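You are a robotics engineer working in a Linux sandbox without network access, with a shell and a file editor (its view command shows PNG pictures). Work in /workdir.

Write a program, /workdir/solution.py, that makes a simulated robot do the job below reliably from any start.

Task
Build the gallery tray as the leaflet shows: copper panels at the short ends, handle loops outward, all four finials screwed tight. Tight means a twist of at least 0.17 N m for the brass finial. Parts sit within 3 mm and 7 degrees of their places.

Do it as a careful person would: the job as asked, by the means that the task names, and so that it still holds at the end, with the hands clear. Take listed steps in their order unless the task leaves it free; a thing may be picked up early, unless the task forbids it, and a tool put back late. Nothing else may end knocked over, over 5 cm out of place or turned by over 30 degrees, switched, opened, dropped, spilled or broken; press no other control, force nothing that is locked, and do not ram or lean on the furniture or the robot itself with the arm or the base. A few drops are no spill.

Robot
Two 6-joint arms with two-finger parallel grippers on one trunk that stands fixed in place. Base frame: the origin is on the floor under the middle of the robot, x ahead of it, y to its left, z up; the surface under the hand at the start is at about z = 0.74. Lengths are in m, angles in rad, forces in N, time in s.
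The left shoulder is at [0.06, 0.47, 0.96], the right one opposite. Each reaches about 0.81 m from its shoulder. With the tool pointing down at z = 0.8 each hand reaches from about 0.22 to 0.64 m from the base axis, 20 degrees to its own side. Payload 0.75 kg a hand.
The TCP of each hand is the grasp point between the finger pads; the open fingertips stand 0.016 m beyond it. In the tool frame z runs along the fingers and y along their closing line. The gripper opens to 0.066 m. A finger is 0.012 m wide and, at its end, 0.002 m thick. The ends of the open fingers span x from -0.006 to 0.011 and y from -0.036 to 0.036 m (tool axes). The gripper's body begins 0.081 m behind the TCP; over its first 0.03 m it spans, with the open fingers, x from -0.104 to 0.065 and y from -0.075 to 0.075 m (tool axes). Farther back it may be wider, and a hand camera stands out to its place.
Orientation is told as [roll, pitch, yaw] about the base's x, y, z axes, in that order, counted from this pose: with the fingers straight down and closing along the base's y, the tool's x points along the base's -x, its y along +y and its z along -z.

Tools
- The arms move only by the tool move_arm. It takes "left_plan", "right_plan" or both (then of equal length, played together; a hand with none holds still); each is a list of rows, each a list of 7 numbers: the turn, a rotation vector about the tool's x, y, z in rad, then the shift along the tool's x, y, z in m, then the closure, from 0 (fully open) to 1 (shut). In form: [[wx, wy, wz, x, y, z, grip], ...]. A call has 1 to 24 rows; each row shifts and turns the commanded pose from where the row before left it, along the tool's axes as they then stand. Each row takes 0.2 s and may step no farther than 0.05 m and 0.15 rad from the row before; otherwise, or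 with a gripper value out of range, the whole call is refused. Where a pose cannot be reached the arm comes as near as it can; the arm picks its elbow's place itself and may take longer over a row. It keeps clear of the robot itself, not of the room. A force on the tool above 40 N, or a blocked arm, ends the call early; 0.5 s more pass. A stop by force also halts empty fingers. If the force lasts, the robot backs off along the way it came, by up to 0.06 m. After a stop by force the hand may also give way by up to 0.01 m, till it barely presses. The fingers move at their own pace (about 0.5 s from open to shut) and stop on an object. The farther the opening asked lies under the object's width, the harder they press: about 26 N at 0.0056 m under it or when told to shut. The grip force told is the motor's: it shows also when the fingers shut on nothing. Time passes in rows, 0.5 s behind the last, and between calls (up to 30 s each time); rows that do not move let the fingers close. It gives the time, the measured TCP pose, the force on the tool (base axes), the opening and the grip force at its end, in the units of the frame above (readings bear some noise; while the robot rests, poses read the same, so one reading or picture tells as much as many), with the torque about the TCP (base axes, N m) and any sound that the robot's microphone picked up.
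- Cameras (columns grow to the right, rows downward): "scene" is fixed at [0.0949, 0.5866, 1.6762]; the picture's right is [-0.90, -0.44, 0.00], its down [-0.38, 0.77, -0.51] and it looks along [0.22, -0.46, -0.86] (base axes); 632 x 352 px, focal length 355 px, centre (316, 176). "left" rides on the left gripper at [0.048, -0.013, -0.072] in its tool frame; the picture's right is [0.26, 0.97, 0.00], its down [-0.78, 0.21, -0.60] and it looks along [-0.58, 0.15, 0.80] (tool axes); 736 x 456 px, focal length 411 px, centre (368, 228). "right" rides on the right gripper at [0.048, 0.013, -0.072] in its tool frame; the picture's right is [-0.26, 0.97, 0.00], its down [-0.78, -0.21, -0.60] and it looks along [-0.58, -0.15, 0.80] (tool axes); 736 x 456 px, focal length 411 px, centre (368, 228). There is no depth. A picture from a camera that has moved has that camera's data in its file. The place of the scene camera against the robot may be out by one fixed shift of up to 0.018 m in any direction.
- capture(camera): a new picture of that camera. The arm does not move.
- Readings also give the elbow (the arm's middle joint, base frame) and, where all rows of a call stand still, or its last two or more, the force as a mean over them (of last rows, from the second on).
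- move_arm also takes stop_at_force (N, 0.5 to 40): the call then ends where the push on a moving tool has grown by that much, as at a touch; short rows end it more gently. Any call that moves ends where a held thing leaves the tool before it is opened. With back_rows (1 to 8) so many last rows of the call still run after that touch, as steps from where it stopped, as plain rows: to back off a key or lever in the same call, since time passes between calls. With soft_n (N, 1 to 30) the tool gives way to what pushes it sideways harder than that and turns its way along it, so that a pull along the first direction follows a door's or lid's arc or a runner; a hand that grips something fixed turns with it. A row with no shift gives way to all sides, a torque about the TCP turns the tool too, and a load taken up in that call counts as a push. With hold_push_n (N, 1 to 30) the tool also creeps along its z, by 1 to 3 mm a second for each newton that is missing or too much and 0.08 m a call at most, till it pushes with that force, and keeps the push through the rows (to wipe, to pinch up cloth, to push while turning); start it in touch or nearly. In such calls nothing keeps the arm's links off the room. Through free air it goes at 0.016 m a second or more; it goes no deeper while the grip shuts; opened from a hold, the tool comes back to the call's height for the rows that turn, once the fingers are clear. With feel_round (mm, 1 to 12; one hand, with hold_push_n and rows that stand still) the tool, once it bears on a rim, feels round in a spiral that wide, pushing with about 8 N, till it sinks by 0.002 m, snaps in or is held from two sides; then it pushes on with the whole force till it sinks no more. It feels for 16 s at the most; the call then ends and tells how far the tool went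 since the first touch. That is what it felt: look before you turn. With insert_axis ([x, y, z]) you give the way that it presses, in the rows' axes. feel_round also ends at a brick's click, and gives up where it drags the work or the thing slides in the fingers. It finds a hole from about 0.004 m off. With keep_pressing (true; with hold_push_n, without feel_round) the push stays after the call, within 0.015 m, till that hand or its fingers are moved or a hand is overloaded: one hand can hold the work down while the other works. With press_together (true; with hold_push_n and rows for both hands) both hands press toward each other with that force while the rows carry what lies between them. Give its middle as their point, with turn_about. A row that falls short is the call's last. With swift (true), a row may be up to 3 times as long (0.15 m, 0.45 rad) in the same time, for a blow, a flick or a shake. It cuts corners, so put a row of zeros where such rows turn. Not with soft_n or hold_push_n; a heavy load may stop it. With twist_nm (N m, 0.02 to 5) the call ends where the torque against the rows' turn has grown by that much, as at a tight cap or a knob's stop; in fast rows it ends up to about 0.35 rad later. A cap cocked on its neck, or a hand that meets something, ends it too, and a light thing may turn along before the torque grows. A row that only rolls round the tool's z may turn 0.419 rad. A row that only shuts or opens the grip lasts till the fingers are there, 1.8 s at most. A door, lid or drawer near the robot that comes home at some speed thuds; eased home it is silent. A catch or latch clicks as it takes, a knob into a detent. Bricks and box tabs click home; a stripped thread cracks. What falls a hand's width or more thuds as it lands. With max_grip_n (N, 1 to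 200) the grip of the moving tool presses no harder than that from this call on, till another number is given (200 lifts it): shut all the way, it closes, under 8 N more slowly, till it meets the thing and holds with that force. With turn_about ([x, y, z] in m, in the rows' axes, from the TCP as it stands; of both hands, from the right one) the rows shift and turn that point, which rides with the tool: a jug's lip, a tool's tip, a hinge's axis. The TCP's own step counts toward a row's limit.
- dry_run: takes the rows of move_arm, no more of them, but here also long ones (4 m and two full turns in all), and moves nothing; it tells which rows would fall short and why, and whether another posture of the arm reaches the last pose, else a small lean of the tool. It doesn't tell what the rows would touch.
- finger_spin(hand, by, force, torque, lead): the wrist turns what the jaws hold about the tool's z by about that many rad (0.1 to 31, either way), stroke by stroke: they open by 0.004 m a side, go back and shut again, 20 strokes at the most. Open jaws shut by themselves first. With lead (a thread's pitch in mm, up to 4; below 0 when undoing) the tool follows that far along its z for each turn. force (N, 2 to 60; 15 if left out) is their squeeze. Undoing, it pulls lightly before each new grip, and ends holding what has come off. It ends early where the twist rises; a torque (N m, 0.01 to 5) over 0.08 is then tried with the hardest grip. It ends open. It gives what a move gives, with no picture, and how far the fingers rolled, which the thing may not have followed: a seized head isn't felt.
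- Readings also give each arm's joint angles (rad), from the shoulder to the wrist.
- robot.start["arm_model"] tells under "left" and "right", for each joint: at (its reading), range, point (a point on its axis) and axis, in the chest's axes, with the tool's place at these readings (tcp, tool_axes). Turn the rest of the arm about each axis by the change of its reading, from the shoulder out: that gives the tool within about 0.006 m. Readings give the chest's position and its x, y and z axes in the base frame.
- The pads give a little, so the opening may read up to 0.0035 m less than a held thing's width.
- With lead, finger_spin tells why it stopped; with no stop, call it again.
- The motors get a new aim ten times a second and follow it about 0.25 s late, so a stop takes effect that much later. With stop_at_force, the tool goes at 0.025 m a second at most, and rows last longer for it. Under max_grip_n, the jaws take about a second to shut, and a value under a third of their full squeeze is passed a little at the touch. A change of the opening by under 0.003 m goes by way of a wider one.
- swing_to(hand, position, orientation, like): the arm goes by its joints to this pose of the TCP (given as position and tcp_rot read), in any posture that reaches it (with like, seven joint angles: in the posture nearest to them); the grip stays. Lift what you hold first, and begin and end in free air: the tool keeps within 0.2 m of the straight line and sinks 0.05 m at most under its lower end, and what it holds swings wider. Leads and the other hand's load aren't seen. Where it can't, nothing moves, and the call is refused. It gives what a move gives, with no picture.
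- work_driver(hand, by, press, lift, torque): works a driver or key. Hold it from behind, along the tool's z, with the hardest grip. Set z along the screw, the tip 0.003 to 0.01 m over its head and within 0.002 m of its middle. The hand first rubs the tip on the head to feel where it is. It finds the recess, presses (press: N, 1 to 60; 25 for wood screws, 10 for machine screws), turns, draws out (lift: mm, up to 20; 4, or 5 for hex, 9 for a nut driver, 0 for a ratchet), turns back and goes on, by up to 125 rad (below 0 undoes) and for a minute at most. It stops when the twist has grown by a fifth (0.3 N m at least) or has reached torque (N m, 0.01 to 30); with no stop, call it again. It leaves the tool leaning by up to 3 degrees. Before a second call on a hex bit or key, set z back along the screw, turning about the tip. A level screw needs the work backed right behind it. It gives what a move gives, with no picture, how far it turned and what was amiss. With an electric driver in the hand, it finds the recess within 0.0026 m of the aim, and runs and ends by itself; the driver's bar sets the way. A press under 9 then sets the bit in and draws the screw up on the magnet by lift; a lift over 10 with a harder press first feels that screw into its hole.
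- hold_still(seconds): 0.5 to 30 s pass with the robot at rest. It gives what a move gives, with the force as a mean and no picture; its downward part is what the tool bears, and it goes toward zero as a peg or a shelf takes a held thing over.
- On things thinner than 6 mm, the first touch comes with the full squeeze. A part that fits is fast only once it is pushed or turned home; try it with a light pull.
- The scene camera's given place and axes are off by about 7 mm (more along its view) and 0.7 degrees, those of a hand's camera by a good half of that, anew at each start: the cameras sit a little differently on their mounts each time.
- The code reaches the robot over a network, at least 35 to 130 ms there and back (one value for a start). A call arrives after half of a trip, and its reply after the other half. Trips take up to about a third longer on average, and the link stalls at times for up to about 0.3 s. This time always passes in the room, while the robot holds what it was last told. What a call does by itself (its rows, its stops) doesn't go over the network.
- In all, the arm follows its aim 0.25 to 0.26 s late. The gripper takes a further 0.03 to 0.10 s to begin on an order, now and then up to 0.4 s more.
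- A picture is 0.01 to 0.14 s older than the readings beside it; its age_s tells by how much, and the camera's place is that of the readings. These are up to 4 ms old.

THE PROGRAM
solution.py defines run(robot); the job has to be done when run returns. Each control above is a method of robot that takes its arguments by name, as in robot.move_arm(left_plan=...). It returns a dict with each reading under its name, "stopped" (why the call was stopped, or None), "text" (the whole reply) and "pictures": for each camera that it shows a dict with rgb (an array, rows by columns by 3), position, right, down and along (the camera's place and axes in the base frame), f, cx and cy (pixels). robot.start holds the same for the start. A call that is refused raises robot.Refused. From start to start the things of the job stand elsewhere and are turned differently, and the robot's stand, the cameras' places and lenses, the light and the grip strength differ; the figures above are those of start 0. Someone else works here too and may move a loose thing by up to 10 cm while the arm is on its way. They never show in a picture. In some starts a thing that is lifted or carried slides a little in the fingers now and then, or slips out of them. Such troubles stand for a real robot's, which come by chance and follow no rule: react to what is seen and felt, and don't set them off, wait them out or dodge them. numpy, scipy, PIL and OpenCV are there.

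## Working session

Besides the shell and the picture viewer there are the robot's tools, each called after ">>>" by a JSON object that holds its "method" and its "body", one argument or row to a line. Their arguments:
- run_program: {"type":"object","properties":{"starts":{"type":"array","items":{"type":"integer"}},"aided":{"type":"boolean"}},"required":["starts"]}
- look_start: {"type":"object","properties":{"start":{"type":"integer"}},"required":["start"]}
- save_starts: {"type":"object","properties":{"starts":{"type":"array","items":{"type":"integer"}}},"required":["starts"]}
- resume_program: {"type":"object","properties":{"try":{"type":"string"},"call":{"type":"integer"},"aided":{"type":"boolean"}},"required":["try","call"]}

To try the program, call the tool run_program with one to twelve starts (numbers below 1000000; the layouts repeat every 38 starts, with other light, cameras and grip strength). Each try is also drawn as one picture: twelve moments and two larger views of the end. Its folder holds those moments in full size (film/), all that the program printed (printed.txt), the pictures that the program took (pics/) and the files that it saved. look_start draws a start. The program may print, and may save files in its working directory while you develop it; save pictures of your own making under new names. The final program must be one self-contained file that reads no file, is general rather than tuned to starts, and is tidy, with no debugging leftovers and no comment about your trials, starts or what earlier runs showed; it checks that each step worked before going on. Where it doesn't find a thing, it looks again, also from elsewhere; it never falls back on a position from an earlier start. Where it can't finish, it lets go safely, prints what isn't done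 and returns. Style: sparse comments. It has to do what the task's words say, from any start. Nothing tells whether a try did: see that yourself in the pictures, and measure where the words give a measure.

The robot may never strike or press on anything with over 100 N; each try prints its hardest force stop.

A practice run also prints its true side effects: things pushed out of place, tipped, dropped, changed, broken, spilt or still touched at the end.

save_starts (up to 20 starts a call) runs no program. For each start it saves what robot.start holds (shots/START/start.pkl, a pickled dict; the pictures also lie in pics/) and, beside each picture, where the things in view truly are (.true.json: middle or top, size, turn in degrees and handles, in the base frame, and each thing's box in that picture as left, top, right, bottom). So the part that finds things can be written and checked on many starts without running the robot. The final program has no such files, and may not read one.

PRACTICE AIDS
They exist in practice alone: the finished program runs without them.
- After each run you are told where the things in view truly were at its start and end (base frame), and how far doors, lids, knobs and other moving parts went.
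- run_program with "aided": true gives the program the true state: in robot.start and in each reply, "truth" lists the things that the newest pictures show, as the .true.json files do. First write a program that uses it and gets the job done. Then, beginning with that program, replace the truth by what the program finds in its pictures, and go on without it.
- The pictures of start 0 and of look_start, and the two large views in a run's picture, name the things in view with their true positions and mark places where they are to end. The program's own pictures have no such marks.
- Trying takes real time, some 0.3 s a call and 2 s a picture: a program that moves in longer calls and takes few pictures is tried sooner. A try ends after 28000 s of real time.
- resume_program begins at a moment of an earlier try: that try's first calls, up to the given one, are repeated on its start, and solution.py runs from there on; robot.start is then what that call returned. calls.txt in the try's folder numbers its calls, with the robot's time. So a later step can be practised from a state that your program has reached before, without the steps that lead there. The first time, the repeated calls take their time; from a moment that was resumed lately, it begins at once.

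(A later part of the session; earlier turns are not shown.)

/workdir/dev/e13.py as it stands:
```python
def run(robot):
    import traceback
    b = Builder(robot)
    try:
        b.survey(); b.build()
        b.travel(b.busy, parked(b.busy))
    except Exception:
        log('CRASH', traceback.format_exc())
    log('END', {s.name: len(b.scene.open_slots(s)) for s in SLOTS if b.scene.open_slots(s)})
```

```bash
cd /workdir; wc -l src/*.py dev/hooks.py dev/e13.py; cat src/10_geom.py src/20_arm.py
```

```text
  140 src/10_geom.py
  153 src/20_arm.py
  179 src/25_shapes.py
  287 src/30_vision.py
  126 src/40_calib.py
  135 src/45_scene.py
  109 src/50_plan.py
  106 src/60_job.py
  448 src/70_build.py
   49 dev/hooks.py
    9 dev/e13.py
 1741 total
"""Builds the gallery tray with two arms, guided by the hand cameras.

Poses are 4x4 matrices in the base frame. A part's frame has its origin in the middle of its underside,
x along its length and z up. The tray's frame lies in the middle of its upper face.
"""
import itertools
import time
from copy import copy
from functools import cache, cached_property

import cv2
import numpy as np
from scipy.optimize import linear_sum_assignment
from scipy.spatial.transform import Rotation

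cv2.setNumThreads(1)
PI = np.pi
DEG = PI / 180
inv = np.linalg.inv
norm = np.linalg.norm


class Failed(Exception):
    """A step did not work."""


# ---------------------------------------------------------------- geometry

def rot_x(a):
    c, s = np.cos(a), np.sin(a)
    return np.array([[1, 0, 0], [0, c, -s], [0, s, c]])


def rot_y(a):
    c, s = np.cos(a), np.sin(a)
    return np.array([[c, 0, s], [0, 1, 0], [-s, 0, c]])


def rot_z(a):
    c, s = np.cos(a), np.sin(a)
    return np.array([[c, -s, 0], [s, c, 0], [0, 0, 1]])


def rot(vector):
    return cv2.Rodrigues(np.array(vector, float))[0]


def rotvec(T):
    return Rotation.from_matrix(T[:3, :3]).as_rotvec()


def angle(A, B):
    return np.arccos(np.clip(((A[:3, :3] * B[:3, :3]).sum() - 1) / 2, -1, 1))


def pose(R=np.eye(3), p=(0, 0, 0)):
    T = np.eye(4)
    T[:3, :3], T[:3, 3] = R, p
    return T


def shift(x=0, y=0, z=0):
    return pose(p=(x, y, z))


def flat(x, y, z, yaw):
    return pose(rot_z(yaw), (x, y, z))


def twist(v):
    return pose(rot(v[:3]), v[3:])


def untwist(T):
    return np.r_[rotvec(T), T[:3, 3]]


def apply(T, points):
    return np.asarray(points, float) @ T[:3, :3].T + T[:3, 3]


def yaw_of(T):
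    return np.arctan2(T[1, 0], T[0, 0])


def wrap(a, period=2 * PI):
    return (a + period / 2) % period - period / 2


def blend(A, B, u):
    return pose(A[:3, :3] @ rot(u * rotvec(inv(A) @ B)), A[:3, 3] + u * (B - A)[:3, 3])


def apart(A, B):
    return norm((A - B)[:3, 3])


# ---------------------------------------------------------------- kinematics

DOWN = np.diag([-1.0, 1.0, -1.0])
UPPER_ARM = np.array([0.06, 0, 0.3])
FOREARM, HAND = 0.3, 0.1997
REACH = 0.594
Q_MIN = np.array([-2.0, -1.5, 0.3, -2.0, 0.3, -2.95])
Q_MAX = np.array([2.0, 1.2, 2.95, 2.0, 2.12, 2.95])


def tool(p, yaw=0, tilt=0, roll=0):
    """Fingers down at p, leaning by tilt towards the direction yaw, which the camera faces."""
    return pose(rot_z(yaw) @ rot_y(-tilt) @ rot_x(roll) @ DOWN, p)


def forward(shoulder, q):
    upper = rot_z(q[0]) @ rot_y(q[1])
    fore = upper @ rot_y(q[2])
    R = fore @ rot_z(q[3]) @ rot_y(q[4]) @ rot_z(q[5])
    return pose(R, shoulder + upper @ UPPER_ARM + fore[:, 2] * FOREARM + R[:, 2] * HAND)


def inverse(shoulder, T):
    w = T[:3, 3] - HAND * T[:3, 2] - shoulder
    a, b = norm(UPPER_ARM), FOREARM
    d = np.clip(norm(w), 0.05, a + b - 1e-6)
    waist, slope = np.arctan2(w[1], w[0]), np.arctan2(norm(w[:2]), w[2])
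    upper = slope - np.arccos((a * a + d * d - b * b) / (2 * a * d)) - np.arctan2(UPPER_ARM[0], UPPER_ARM[2])
    fore = slope + np.arccos((b * b + d * d - a * a) / (2 * b * d))
    M = (rot_z(waist) @ rot_y(fore)).T @ T[:3, :3]
    return np.array([waist, upper, fore - upper, np.arctan2(M[1, 2], M[0, 2]),
                     np.arccos(np.clip(M[2, 2], -1, 1)), np.arctan2(M[2, 1], -M[2, 0])])


def gravity(q):
    """Rough torque of the arm's own weight on each joint."""
    fore = rot_y(q[1] + q[2])
    rolled = fore @ rot_z(q[3])
    elbow = (rot_y(q[1]) @ UPPER_ARM)[0]
    hand = rolled @ rot_y(q[4]) @ rot_z(q[5]) @ [-0.01, 0, 0.09]
    wrist = 7.35 * np.array([-hand[1], hand[0], 0])
    at_elbow = wrist[1] + 3.53 * fore[0, 2]
    return np.array([0, at_elbow + 19.8 * elbow, at_elbow, wrist @ fore[:, 2], wrist @ rolled[:, 1], 0])


# ---------------------------------------------------------------- arms

SAG = np.array([0, -0.0025, -0.0025, -0.010, -0.006, 0])
FRICTION = np.array([0.0005, 0.0135, 0.0065, 0.0005, 0.0015, 0.0005])
OPEN = 0.066


class Arm:
    """One arm. Its methods take true poses and allow for calibration, sag and friction."""

    def __init__(self, robot, name):
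        self.robot, self.name = robot, name
        self.side = 1 if name == "left" else -1
        start = robot.start
        self.shoulder = np.round(np.add(start["arm_model"][name]["point"][1], start["chest position"]), 3)
        self.read(start)
        data = start["pictures"][name]
        self.mount = inv(self.reading) @ camera_pose(data)
        self.lens = data["f"], np.array([data["cx"], data["cy"]]) - 0.5, np.array(np.shape(data["rgb"])[1::-1])
        self.calibrate(np.zeros(18))
        self.aim = self.reading
        self.goal = self.q
        self.trend = np.zeros(6)
        self.trim = np.zeros(6)
        self.grip = 0.0
        self.part, self.hold = None, None
        self.in_step = False

    def calibrate(self, errors):
        """Takes six joint offsets, the twist of the arm's foot and the twist of its camera."""
        self.offsets = errors[:6]
        self.foot = shift(*self.shoulder) @ twist(errors[6:12]) @ shift(*-self.shoulder)
        self.to_foot = inv(self.foot)
        self.eye = self.mount @ twist(errors[12:])

    def read(self, reply):
        n = self.name
        R = Rotation.from_euler("xyz", reply[n + "_tcp_rot"]).as_matrix() @ DOWN
        self.reading = pose(R, reply[n + "_position"])
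        self.q = inverse(self.shoulder, self.reading)
        self.gap = reply[n + "_finger_gap"]
        self.force = np.array(reply[n + "_ft_force"])
        self.twist = -np.dot(reply[n + "_torque"], R[:, 2])
        self.reply = reply

    def true_pose(self, q):
        return self.foot @ forward(self.shoulder, q + self.offsets)

    @property
    def tcp(self):
        return self.true_pose(self.q)

    def motors(self, T):
        return inverse(self.shoulder, self.to_foot @ T) - self.offsets

    def stretch(self, T):
        return norm((self.to_foot @ T)[:3] @ [0, 0, -HAND, 1] - self.shoulder)

    def reaches(self, T, spare=0.0):
        if not 0.13 < self.stretch(T) < REACH - spare:
            return False
        q = self.motors(T)
        return bool((q > Q_MIN).all() and (q < Q_MAX).all())

    def command(self, q):
        self.trend = np.clip(self.trend + (q - self.goal) / 0.003, -1, 1)
        self.goal = q
        ask = q + SAG * gravity(q) + FRICTION * self.trend + self.trim
        return forward(self.shoulder, np.clip(ask, Q_MIN - 0.07, Q_MAX + [0, 0.02, 0.07, 0.07, 0.07, 0.07]))

    def send(self, aims):
        rows = []
        for T in aims:
            n = int(max(apart(self.aim, T) / 0.0495, angle(self.aim, T) / 0.149)) + 1
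            for step in [blend(self.aim, T, (i + 1) / n) for i in range(n)]:
                rows.append([*untwist(inv(self.aim) @ step).tolist(), float(self.grip)])
                self.aim = step
        for i in range(0, len(rows), 24):
            self.read(self.robot.move_arm(**{self.name + "_plan": rows[i:i + 24]}))
            if self.reply["stopped"]:
                break
        if self.reply["stopped"] or apart(self.tcp, self.true_pose(self.goal)) > 0.03:
            self.lose_step()
            raise Failed(self.reply["stopped"] or f"the {self.name} arm fell short")

    def lose_step(self):
        self.aim, self.goal, self.in_step = self.reading, self.q, False
        self.trend, self.trim = np.zeros(6), -SAG * gravity(self.q)

    def get_in_step(self, T=None):
        """An absolute move in free air, after which the commanded pose is known again."""
        self.trim = np.zeros(6)
        aim = self.command(self.goal if T is None else self.motors(T))
        turn = Rotation.from_matrix(aim[:3, :3] @ DOWN).as_euler("xyz")
        self.read(self.robot.swing_to(hand=self.name, position=aim[:3, 3].tolist(), orientation=turn.tolist(),
                                      like=self.reply[self.name + "_joint angles"]))
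        self.aim, self.in_step = aim, True

    def follow(self, poses):
        self.send([self.command(self.motors(T)) for T in poses])

    def line(self, T, step=0.02, start=None):
        A = self.true_pose(self.goal) if start is None else start
        n = int(max(apart(A, T) / step, angle(A, T) / 0.12)) + 1
        return [blend(A, T, (i + 1) / n) for i in range(n)]

    def move(self, T, step=0.02):
        self.follow(self.line(T, step))

    def arc(self, A, B):
        """Poses from A to B by way of the joints, never lower than the straight line."""
        a, b = self.motors(A), self.motors(B)
        path, last = [], A
        for u in np.linspace(0, 1, 241)[1:-1]:
            T = self.true_pose(a + u * (b - a))
            T[2, 3] = max(T[2, 3], A[2, 3] + u * (B[2, 3] - A[2, 3]))
            if apart(last, T) > 0.035 or angle(last, T) > 0.115:
                path.append(T)
                last = T
        return path + [B]

    def ease(self, T, step=0.01):
        """A short move in free air; what it misses by trims the moves that follow."""
        self.move(T, step)
        self.trim = np.clip(self.trim + 0.35 * (self.goal - self.q), -0.012, 0.012)
        log('    ease', (self.tcp - T)[:3, 3] * 1e3, (self.q - self.goal) * 1e3, self.trim * 1e3)

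    def spread(self, gap):
        """Sets the opening for the next move."""
        self.grip = float(np.clip(1 - gap / OPEN, 0, 1))

    def fingers(self, gap):
        self.spread(gap)
        self.send([self.aim])

    def roll(self, turn, step=0.41, **limits):
        """Sets the fingers, then turns the last joint alone; returns why it was stopped, if it was."""
        n = int(np.ceil(abs(turn) / step))
        rows = [[0, 0, float(turn) / n if i else 0, 0, 0, 0, self.grip] for i in range(n + 1)]
        self.read(self.robot.move_arm(**{self.name + "_plan": rows}, **limits))
        self.aim, self.goal = self.aim @ flat(0, 0, 0, turn), self.goal + np.r_[0, 0, 0, 0, 0, turn]
        if self.reply["stopped"]:
            self.lose_step()
        return self.reply["stopped"]

    def look(self):
        time.sleep(0.35)  # lets the arm come to rest
        data = self.robot.capture(camera=self.name)["pictures"][self.name]
        self.reading = camera_pose(data) @ inv(self.mount)
        self.q = inverse(self.shoulder, self.reading)
        return Picture(data, self)
```

```bash
cd /workdir; cat src/25_shapes.py src/30_vision.py
```

```text
# ---------------------------------------------------------------- shapes
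# They are drawn in mm. An edge sample is a row of: point, direction, the normals of the two faces that meet
# there, a radius if it is the outline of a round rod, and 1 if it is a painted line.

MM = 0.001
TABLE = 0.74
FLOOR = 0.010
X, Y, Z = np.eye(3)


def samples(points, along, faces, radius=0, line=0):
    out = np.zeros((len(points), 14))
    out[:, :3], out[:, 3:6], out[:, 6:9], out[:, 9:12], out[:, 12:] = points * MM, along, *faces, (radius * MM, line)
    return out


def segment(a, b, faces=(Z, Z), step=2.5, **kind):
    a, b = np.array(a, float), np.array(b, float)
    n = max(1, round(norm(b - a) / step))
    return samples(a + np.outer((np.arange(n) + 0.5) / n, b - a), (b - a) / norm(b - a), faces, **kind)


def ring(centre, r, faces=(0, 0), start=0, sweep=2 * PI, step=2.5, **kind):
    """A level circle; its faces are given by their normals' angles from the vertical."""
    n = max(4, round(sweep * r / step))
    a = start + sweep * (np.arange(n) + 0.5) / n
    out = np.c_[np.cos(a), np.sin(a), 0 * a]
    normals = [out * np.sin(f * DEG) + Z * np.cos(f * DEG) for f in faces]
    return samples(np.add(centre, r * out), np.cross(Z, out), normals, **kind)


def rod(a, b, radius):
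    return np.vstack([segment(a, b, (9 * Z, -9 * Z), radius=s * radius) for s in (1, -1)])


def moved(T, edges):
    turned = (edges[:, 3:12].reshape(-1, 3) @ T[:3, :3].T).reshape(-1, 9)
    return np.c_[apply(T, edges[:, :3]), turned, edges[:, 12:]]


def around(count, *edges):
    return np.vstack([moved(flat(0, 0, 0, 2 * PI * k / count), np.vstack(edges)) for k in range(count)])


def upside_down(height):
    return pose(rot_x(PI), (0, 0, height * MM))


def both_ways_up(height, *edges):
    return np.vstack([*edges, moved(upside_down(height), np.vstack(edges))])


def slab(a, b, low, high, step=2.5):
    top = around(2, segment((1 - a, b, high), (a - 1, b, high), (Z, Y), step),
                 segment((a, 1 - b, high), (a, b - 1, high), (Z, X), step / 2))
    upright = [segment((a, s * b, low + 1), (a, s * b, high - 1), (X, s * Y), step) for s in (1, -1)]
    return np.vstack([both_ways_up(low + high, top), around(2, *upright)])


def box(a, b, low, high, x=0, y=0):
    """A box is a pose and its half sizes."""
    return shift(x * MM, y * MM, (low + high) / 2 * MM), np.array([a, b, (high - low) / 2]) * MM


def grid(xs, ys, zs):
    return np.array(list(itertools.product(xs, ys, zs))) * MM


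class Shape:
    """Edges to fit, points that show its colour, boxes that it fills, and the poses in which it looks the same."""

    def __init__(self, name, colour, edges, marks, boxes, turns=2, height=None):
        self.name, self.colour, self.edges, self.marks, self.boxes = name, colour, edges, marks, boxes
        self.alike = [flat(0, 0, 0, 2 * PI * k / turns) for k in range(turns)]
        if height:
            self.alike += [S @ upside_down(height) for S in self.alike]
        corners = grid(*[(-1000, 1000)] * 3)
        self.corners = np.vstack([apply(T, corners * half) for T, half in boxes])
        self.middle = (self.corners.max(0) + self.corners.min(0)) / 2
        self.half = self.corners.max(0) - self.middle

    def solid(self, T):
        return [(T @ B, half) for B, half in self.boxes]

    def heights(self, T):
        z = apply(T, self.corners)[:, 2]
        return z.min(), z.max()

    def marks_at(self, T):
        """Steel shows its own colour only on top; its sides mirror the table."""
        if self.colour != "steel":
            return self.marks
        up = np.trunc((self.marks - self.middle) / self.half * 1.01) @ T[2, :3]
        return self.marks[up > up.max() - 0.01]


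def post_shape():
    end = [segment((4.4, -3.5, 40), (4.4, 3.5, 40), step=1.5), segment((5.4, -2, 40), (5.4, 2, 40), step=2)]
    sides = [segment((10, 10, 2), (10, 10, 38), (X, Y), 4)]
    for s in (1, -1):
        end += [segment((9.4, s * 3, 40), (9.4, s * 9, 40), (Z, X), 1.5),
                segment((6, s * 2.7, 40), (9, s * 2.7, 40), step=1.5)]
        sides.append(segment((10, s * 2.1, 2), (10, s * 2.1, 38), (X, X), 5))
    edges = around(4, both_ways_up(40, *end), *sides)
    side = grid((-10, 10), (-6, 6), (4, 15, 25, 36))
    marks = np.vstack([grid((-7, -4.8, 4.8, 7), (-6.5, 6.5), (0, 40)), side, side[:, [1, 0, 2]]])
    return Shape("post", "steel", edges, marks, [box(10, 10, 0, 40)], 4, 40)


def panel_shape(metal):
    a = np.arange(8) * PI / 4
    along = np.c_[-3.9 * np.sin(a), 2.1 * np.cos(a), 0 * a]
    petal = samples(np.c_[7.9 + 3.9 * np.cos(a), 2.1 * np.sin(a), 0 * a], along / norm(along, axis=1)[:, None], (Z, Z))
    flower = around(8, moved(flat(0, 0, 0, PI / 8), petal))
    face = [moved(pose(rot_x(PI / 2), np.array([x, -1.5, 19.5]) * MM), flower) for x in (-37.5, -12.5, 12.5, 37.5)]
    marks = np.vstack([grid(range(-52, 53, 13), [0], [36]), grid((-52, 52), [0], (4, 14, 25))])
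    shape = Shape(metal + " panel", metal, slab(56, 1.5, 0, 39), marks, [box(56, 1.5, 0, 39)], 2, 39)
    shape.flowers = around(2, *face)
    return shape


def rail_shape():
    holes = [ring((x, 0, z), r, step=2) for x in (-125, 0, 125) for r, z in ((4.5, 9), (3.5, 8))]
    return Shape("rail", "wood", np.vstack([slab(137, 11, 0, 8.4, 6), both_ways_up(9, *holes)]),
                 grid(np.linspace(-133, 133, 12), (-7, 7), [9]), [box(137, 11, 0, 9)], 2, 9)


def handle_shape():
    loop = [rod((s * 35, 15, 12.3), (s * 34.5, 30, 15.5), 2.9) for s in (1, -1)]
    loop.append(rod((-18, 46.8, 19.3), (18, 46.8, 19.3), 2.9))
    holes = [ring((x, 0, 13), 3.6, step=1.2) for x in (-62.5, 62.5)]
    marks = np.vstack([grid(np.linspace(-70, 70, 6), (-8, 8), [13]), grid((-35, 35), (19, 24, 29), [14.5]),
                       grid(np.linspace(-18, 18, 6), [46.8], [19.3])])
    boxes = [box(74.5, 12, 9, 13), box(50, 10, 0, 9), box(33, 2.5, 17, 22, y=47)]
    boxes += [box(2.5, 16, 11, 20, x, 28) for x in (-35, 35)]
    return Shape("handle", "brass", np.vstack([slab(74.4, 11.8, 9.2, 13, 4), *loop, *holes]), marks, boxes, 1)


def finial_shape():
    edges = np.vstack([ring((0, 0, 0), 11.4, (90, 180), step=1.5), ring((0, 0, 11.3), 11.8, (0, 90), step=1.5),
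                       ring((0, 0, 16.8), 7.6, step=1.5, radius=1.5), ring((0, 0, 28), 0.9, step=0.7),
                       rod((0, 0, 1), (0, 0, 11), 11.9)])
    marks = np.vstack([ring((0, 0, z), 9.5, step=8)[:, :3] for z in (2, 11)] + [[0, 0, 24 * MM]])
    return Shape("finial", "brass", edges, marks, [box(10, 10, 0, 12), box(7, 7, 12, 20), box(2, 2, 20, 28)], 12)


def tray_shape():
    line = {"line": 1, "step": 3}
    frame = around(2, segment((-108, 47, 0), (108, 47, 0), **line), segment((108, -47, 0), (108, 47, 0), **line))
    scales = [ring((53 + 8 * k, (j - (5 - k) / 2) * 13, 0), 6.4, start=-1.15, sweep=2.3, line=1, step=4)
              for k in range(6) for j in range(6 - k)]
    rim = around(2, segment((-127, 82.1, -0.2), (127, 82.1, -0.2)), segment((144.7, -64, -0.2), (144.7, 64, -0.2)),
                 *[ring((s * 126.7, 64.1, -0.2), 18, start=(1 - s) * PI / 4, sweep=PI / 2) for s in (1, -1)])
    studs, boxes = [], [box(147, 84.5, -10, 0)]
    for x, y in STUDS:
        top = 65 if x else 47.5
        stud = np.vstack([around(4, segment((3.2, 3.2, 1), (3.2, 3.2, 37), (X, Y))),
                          rod((0, 0, 40), (0, 0, top - 2), 2.7)])
        studs.append(moved(shift(x * MM, y * MM), stud))
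        boxes.append(box(2.8, 2.8, 0, top, x, y))
    inlay = np.vstack([frame, around(2, *scales)] + [ring((0, 0, 0), r, **line) for r in (47, 20, 16.9)])
    shape = Shape("tray", None, np.vstack([inlay, rim, *studs]), None, boxes)
    shape.inlay, shape.border = inlay, np.vstack([frame, rim[::2]])
    return shape


STUDS = [(x, y) for x in (-125, 0, 125) for y in (-62.5, 62.5)]
TRAY, POST, RAIL, HANDLE, FINIAL = tray_shape(), post_shape(), rail_shape(), handle_shape(), finial_shape()
BRASS, COPPER = panel_shape("brass"), panel_shape("copper")

# Two convex pieces of a finger; y counts outward from its pad.
FINGER = [np.array(piece) * MM for piece in (
    [(8.5, 0, 16.5), (8.5, 2, 16.5), (-2, 0, 16.5), (-2, 2, 16.5), (15, 3, -27), (15, 20, -27), (-32, 5, -42),
     (-32, 24, -42), (5, 4, -55), (5, 26, -55), (-25, 4, -58)],
    [(x, y, z) for x, z, inner, outer in ((15, -27, 3, 20), (20.5, -35, 4.5, 24), (23.5, -43, 5, 27), (23, -51, 5.5, 27),
                                          (19, -57, 5.5, 27), (8, -75, 6, 27), (-10, -75, 6, 27))
     for y in (inner, outer)])]


# ---------------------------------------------------------------- pictures

RANDOM = np.random.default_rng(0)


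def camera_pose(data):
    U, _, V = np.linalg.svd(np.c_[data["right"], data["down"], data["along"]])
    return pose(U @ V, data["position"])


def in_boxes(points, boxes):
    """The points in the frame of each box, and the boxes' half sizes."""
    poses, halves = (np.array(column) for column in zip(*boxes))
    return (points - poses[:, None, :3, 3]) @ poses[:, :3, :3], halves[:, None]


class View:
    """What an arm's camera has before it at the joint readings q."""

    def __init__(self, arm, q):
        self.arm, self.q, self.gap = arm, q, arm.gap
        self.f, self.centre, self.size = arm.lens
        self.place()

    def place(self):
        self.tcp = self.arm.true_pose(self.q)
        self.camera = self.tcp @ self.arm.eye
        self.to_camera = inv(self.camera)

    def project(self, P):
        return P[..., :2] / np.maximum(P[..., 2:], 0.005) * self.f + self.centre

    def pixels(self, points):
        return self.project(apply(self.to_camera, points))

    def at(self, image, uv):
        u, v = (np.clip(uv[..., i] + 0.5, 0, self.size[i] - 1).astype(int) for i in (0, 1))
        return image[v, u]

    def rays(self, uv):
        return np.c_[(uv - self.centre) / self.f, np.ones(len(uv))] @ self.camera[:3, :3].T

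    @cached_property
    def clear(self):
        """Where the fingers leave the view free."""
        mask = np.pad(np.ones(self.size[::-1] - 2, np.uint8), 1)
        for side, piece in itertools.product((1, -1), FINGER):
            uv = self.pixels(apply(self.tcp, (piece + Y * self.gap / 2) * [1, side, 1]))
            cv2.fillConvexPoly(mask, cv2.convexHull(uv.astype(np.int32)), 0)
        return cv2.erode(mask, np.ones((7, 7), np.uint8)) > 0

    def shows(self, points):
        return self.at(self.clear, self.pixels(points))

    def hidden(self, points, boxes):
        if not boxes:
            return np.zeros(len(points), bool)
        local, half = in_boxes(np.vstack([points, self.camera[:3, 3]]), boxes)
        ray = local[:, -1:] - local[:, :-1] + 1e-9
        ray /= norm(ray, axis=2, keepdims=True)
        middle, span = -local[:, :-1] / ray, (half - 0.0003) / np.abs(ray)
        enter, leave = (middle - span).max(2), (middle + span).min(2)
        return ((enter > 0) & (enter < leave)).any(0)


class Picture(View):
    def __init__(self, data, arm):
        super().__init__(arm, arm.q)
        self.rgb = np.asarray(data["rgb"])
        self.soft = cv2.GaussianBlur(self.rgb.astype(np.float32), (0, 0), 0.7)
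        self.fields = {}

    @cached_property
    def colours(self):
        light = np.log(self.soft + 6)
        red, blue = (light[..., i] - light[..., 1] for i in (0, 2))
        grey = (np.abs(red) < 0.13) & (np.abs(blue + 0.06) < 0.19)
        glare = self.soft[..., :2].min(2) > 235
        copper = (blue < -0.25) & (red + 0.3 * blue > 0.12)
        return {"steel": grey & (self.soft[..., 1] > 45),
                "paper": grey & (self.soft[..., 1] > 120),
                "wood": (red > 0.06) & (red + 1.2 * blue > 0) & (blue > -0.3),
                "brass": (blue < -0.4) & (red > -0.2) & ~copper | glare,
                "copper": copper}

    @cached_property
    def thin_edges(self):
        """Strength and doubled direction of each colour step, as a complex number."""
        gx, gy = (cv2.Sobel(self.soft, -1, i, 1 - i) for i in (1, 0))
        doubled = ((gx + 1j * gy) ** 2).sum(2)
        thin = cv2.Canny(gx.astype(np.int16), gy.astype(np.int16), 14, 24, L2gradient=True) > 0
        return (doubled / (np.abs(doubled) + 50 ** 2) * (thin & self.clear)).astype(np.complex64)

    def field(self, blur):
        if blur not in self.fields:
            both = np.dstack([self.thin_edges.real, self.thin_edges.imag])
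            both = cv2.GaussianBlur(both, (0, 0), blur) * blur * 2.5
            self.fields[blur] = both / np.maximum(1, np.hypot(both[..., :1], both[..., 1:])) ** 0.7
        return self.fields[blur]

    def from_above(self, image, frame, half, cell):
        """The image laid on the frame's xy plane; rows run along y and columns along x."""
        K = np.array([[self.f, 0, self.centre[0]], [0, self.f, self.centre[1]], [0, 0, 1]])
        cells = np.array([[cell, 0, -half[0]], [0, cell, -half[1]], [0, 0, 1]])
        H = K @ (self.to_camera @ frame)[:3, [0, 1, 3]] @ cells
        w, h = (int(round(2 * v / cell)) + 1 for v in half)
        out = cv2.warpPerspective(image, H, (w, h), flags=cv2.INTER_LINEAR | cv2.WARP_INVERSE_MAP)
        out[H[2, 0] * np.arange(w) + H[2, 1] * np.arange(h)[:, None] + H[2, 2] < 0.02] = 0
        return out


# ---------------------------------------------------------------- fitting shapes to pictures

def facing(pic, T, edges, boxes=()):
    """The edge samples that the camera could see on a shape at T, with rods moved out to their outlines."""
    view = apply(inv(T), pic.camera[:3, 3]) - edges[:, :3]
    aside = np.cross(edges[:, 3:6], view)
    edges = np.c_[edges[:, :3] + aside / norm(aside, axis=1)[:, None] * edges[:, 12:13], edges[:, 3:]]
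    edges = edges[np.maximum(*[(edges[:, i:i + 3] * view).sum(1) for i in (6, 9)]) > 0.12 * norm(view, axis=1)]
    return edges[~pic.hidden(apply(T, edges[:, :3]), boxes)]


def nearest_edge(pic, uv, normal, radius, lines):
    """Signed pixels from each sample to the nearest bright line or colour step across it."""
    offsets = np.arange(-radius - 3, radius + 4)
    across = uv[:, None] + normal[:, None] * offsets[:, None]
    along = (normal[:, ::-1] * [1, -1])[:, None]
    P = sum(cv2.remap(pic.soft, (across + k * along).astype(np.float32), None, cv2.INTER_LINEAR,
                      borderMode=cv2.BORDER_REPLICATE) for k in (-1, 0, 1)) / 3
    grey, lines = P.min(2), lines[:, None] > 0
    s = np.where(lines, grey[:, 2:-2] - (grey[:, :-4] + grey[:, 4:]) / 2, norm(P[:, 3:-1] - P[:, 1:-3], axis=2))
    strong = np.where(lines, grey[:, 3:-3] - np.maximum(grey[:, :-6], grey[:, 6:]) > 12,
                      s[:, 1:-1] > np.maximum(9, 0.25 * s.max(1, keepdims=True)))
    peak = strong & (s[:, 1:-1] >= s[:, :-2]) & (s[:, 1:-1] > s[:, 2:])
    d = offsets[3:-3] + (s[:, 2:] - s[:, :-2]) / 2 / np.maximum(2 * s[:, 1:-1] - s[:, 2:] - s[:, :-2], 1e-6)
    d = np.where(peak, d, 1e3)
    return d[np.arange(len(d)), np.abs(d).argmin(1)]


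def edge_misses(pic, T, edges, radius, frame):
    """Pixel misses of the samples in view, and their rates under a twist of the shape about the frame."""
    C, F = pic.to_camera @ T, pic.to_camera @ frame
    edges = edges[pic.shows(apply(T, edges[:, :3]))]
    if not len(edges):
        return np.zeros(0), np.zeros((0, 6))
    P = apply(C, edges[:, :3])
    uv = pic.project(P)
    along = pic.project(P + 1e-4 * edges[:, 3:6] @ C[:3, :3].T) - uv
    normal = along[:, ::-1] * [1, -1] / (norm(along, axis=1)[:, None] + 1e-12)
    rate = np.c_[normal, -(normal * P[:, :2]).sum(1) / P[:, 2]] * pic.f / P[:, 2:] @ F[:3, :3]
    d = nearest_edge(pic, uv, normal, int(np.ceil(radius)), edges[:, 13])
    return d, np.c_[np.cross(apply(inv(F), P), rate), rate]


class Fit:
    """Least squares fit of edges from the pose T on; the spread bounds the twist about the frame."""

    def __init__(self, pic, T, edges, frame, spread, radii=(3, 2, 1.5, 1.5), x=np.zeros(6)):
        rest = inv(frame) @ T
        for radius in radii:
            now = frame @ twist(x)
            d, J = edge_misses(pic, now @ rest, edges, radius, now)
            w = np.clip(1 - (d / radius) ** 2, 0, 1) ** 2
            self.information = J.T @ (J * w[:, None]) + np.diag(1 / spread ** 2)
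            x = untwist(twist(x) @ twist(np.linalg.solve(self.information, J.T @ (w * d) - x / spread ** 2)))
        self.x, self.pose = x, frame @ twist(x) @ rest
        self.doubt = np.sqrt(np.diag(inv(self.information)))
        self.count = int((np.abs(d) < 0.8).sum())
        self.match = self.count / (len(d) + 3)
        self.seen = len(d) / max(1, len(edges))


def edge_scores(pic, poses, edges, blur):
    """How well the picture's edges bear out each of many poses."""
    C = (pic.to_camera @ poses).astype(np.float32)
    edges = edges.astype(np.float32)
    turn = C[:, :3, :3].transpose(0, 2, 1)
    P, along = edges[:, :3] @ turn + C[:, None, :3, 3], edges[:, 3:6] @ turn
    eye = -(C[:, None, :3, 3] @ C[:, :3, :3])[:, 0]
    front = np.any([eye @ n.T > (n * edges[:, :3]).sum(1) for n in (edges[:, 6:9], edges[:, 9:12])], axis=0)
    du, dv = (along[..., i] * P[..., 2] - P[..., i] * along[..., 2] for i in (0, 1))
    uv = pic.project(P)
    found = pic.at(pic.field(blur), uv)
    agree = (found[..., 0] * (dv * dv - du * du) - 2 * found[..., 1] * du * dv) / (du * du + dv * dv + 1e-12)
    return (np.where(pic.at(pic.clear, uv), agree, 0.25) * front).sum(1) / (front.sum(1) + 1)


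def colour_scores(pic, poses, shape, marks):
    """The share of the marks in view that show the shape's colour, for each of many poses."""
    C = pic.to_camera @ poses
    uv = pic.project(marks @ C[:, :3, :3].transpose(0, 2, 1) + C[:, None, :3, 3])
    clear = pic.at(pic.clear, uv)
    return (pic.at(pic.colours[shape.colour], uv) & clear).sum(1) / (clear.sum(1) + 0.7)


def search(pic, T, edges, frame, spread, blurs=(3, 3, 1.5, 1.5), count=300):
    """The twist about the frame that lays the edges best, by a narrowing random search."""
    edges, best = edges[RANDOM.permutation(len(edges))[:160]], np.zeros((1, 6))
    for i, blur in enumerate(blurs):
        x = np.vstack([best, best[np.arange(count) % len(best)] + RANDOM.normal(size=(count, 6)) * spread * 0.42 ** i])
        twists = np.tile(np.eye(4), (len(x), 1, 1))
        twists[:, :3, :3], twists[:, :3, 3] = Rotation.from_rotvec(x[:, :3]).as_matrix(), x[:, 3:]
        scores = edge_scores(pic, frame @ twists @ (inv(frame) @ T), edges, blur) - 0.004 * ((x / spread) ** 2).sum(1)
        best = x[np.argsort(-scores)[:5]]
    return best[0]


def refit(pic, T, edges, frame, spread):
    """A fit from T itself, unless a search round it finds a clearly better one."""
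    edges = edges[pic.shows(apply(T, edges[:, :3]))]
    near = Fit(pic, T, edges, frame, spread)
    if len(edges) < 15:
        return near
    far = Fit(pic, T, edges, frame, spread, x=search(pic, T, edges, frame, spread))
    return far if far.count > 1.08 * near.count + 2 else near


def level_frame(shape, T):
    """An upright frame in the middle of a part, with x along its length."""
    axis = T[:3, np.argmax(shape.half * norm(T[:2, :3], axis=0))]
    return flat(*apply(T, shape.middle), np.arctan2(axis[1], axis[0]))


def locate(pic, shape, T, boxes, play=0.004, lengthwise=1):
    """Fits a resting part near T; None where the picture shows too little of it."""
    frame, boxes = level_frame(shape, T), list(boxes)
    turn = 1e-5 if shape is FINIAL and T[2, 2] > 0.9 else min(0.4, play / shape.half.max())
    spread = np.array([1e-5, 1e-5, turn, play * lengthwise, play, 1e-6])
    edges = facing(pic, T, shape.edges, boxes + shape.solid(T))
    if len(edges) < 15:
        return None
    starts = T, frame @ twist(search(pic, T, edges, frame, spread)) @ inv(frame) @ T
    spread[5] = 0.0005
    near, far = (Fit(pic, S, facing(pic, S, shape.edges, boxes + shape.solid(S)), level_frame(shape, S), spread)
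                 for S in starts)
    fit = far if far.count > 1.04 * near.count + 2 else near
    marks = shape.marks_at(T)
    marks = marks[~pic.hidden(apply(fit.pose, marks), boxes)]
    fit.colour = colour_scores(pic, fit.pose[None], shape, marks)[0]
    return fit if fit.count > 20 else None


def colour_guesses(pic, shape, rest, count=12000):
    """Random poses of a resting part that put one of its marks on a pixel of its colour."""
    mask = cv2.morphologyEx((pic.colours[shape.colour] & pic.clear).astype(np.uint8), cv2.MORPH_OPEN, np.ones((2, 2)))
    _, labels, stats, _ = cv2.connectedComponentsWithStats(mask)
    v, u = np.nonzero(mask)
    area, rays = stats[labels[v, u], 4], pic.rays(np.c_[u, v])
    depth = (rest[2, 3] - pic.camera[2, 3]) / np.minimum(rays[:, 2], -1e-3)
    weight = (area > 12) * (area * (depth / pic.f) ** 2 < 8 * shape.half.max() ** 2) * (depth < 0.5) / np.sqrt(area)
    if not weight.any():
        return np.zeros((0, 4, 4))
    rays = rays[RANDOM.choice(len(rays), count, p=weight / weight.sum())]
    poses = np.tile(np.eye(4), (count, 1, 1))
    poses[:, :3, :3] = Rotation.from_rotvec(RANDOM.uniform(0, 2 * PI, (count, 1)) * Z).as_matrix()
    poses = poses @ rest
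    marks = (poses[:, :3, :3] @ RANDOM.choice(shape.marks_at(rest), count)[..., None])[..., 0] + poses[:, :3, 3]
    poses[:, :3, 3] += pic.camera[:3, 3] + rays * (marks[:, 2:] - pic.camera[2, 3]) / rays[:, 2:] - marks
    return poses


def detect(pic, shape, rest, boxes, allowed):
    """All parts of a shape that rest, as in the pose rest, where allowed(middles) lets them."""
    poses = colour_guesses(pic, shape, rest, 4000 if shape.half.max() < 0.03 else 30000)
    poses = poses[allowed(poses[:, :3] @ np.r_[shape.middle, 1])]
    scores = colour_scores(pic, poses, shape, shape.marks_at(rest))
    order = np.argsort(-scores)[:min(1500, (scores > 0.6).sum())]
    sharp = shape.edges[shape.edges[:, 12] == 0]
    scores = scores[order] + edge_scores(pic, poses[order], sharp[RANDOM.permutation(len(sharp))[:120]], 3)
    poses, found = poses[order][np.argsort(-scores)][:(scores > 0.9).sum()], []
    for _ in range(12):
        if not len(poses):
            break
        fit = locate(pic, shape, poses[0], boxes, 0.003, 1 + shape.half.max() / 0.04)
        middles = poses[:, :3] @ np.r_[shape.middle, 1]
        keep = norm(middles - middles[0], axis=1) > 0.008
        if fit and fit.match > 0.5 and fit.colour > 0.6 and not any(overlap(shape, fit.pose, other.pose) for other in found):
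            found.append(fit)
            keep &= (np.abs(apply(inv(fit.pose), middles) - shape.middle) > 1.5 * shape.half + 0.008).any(1)
        poses = poses[keep]
    return found


def overlap(shape, A, B):
    return (np.abs(apply(inv(A) @ B, shape.middle) - shape.middle) < 1.2 * shape.half + 0.008).all()
```

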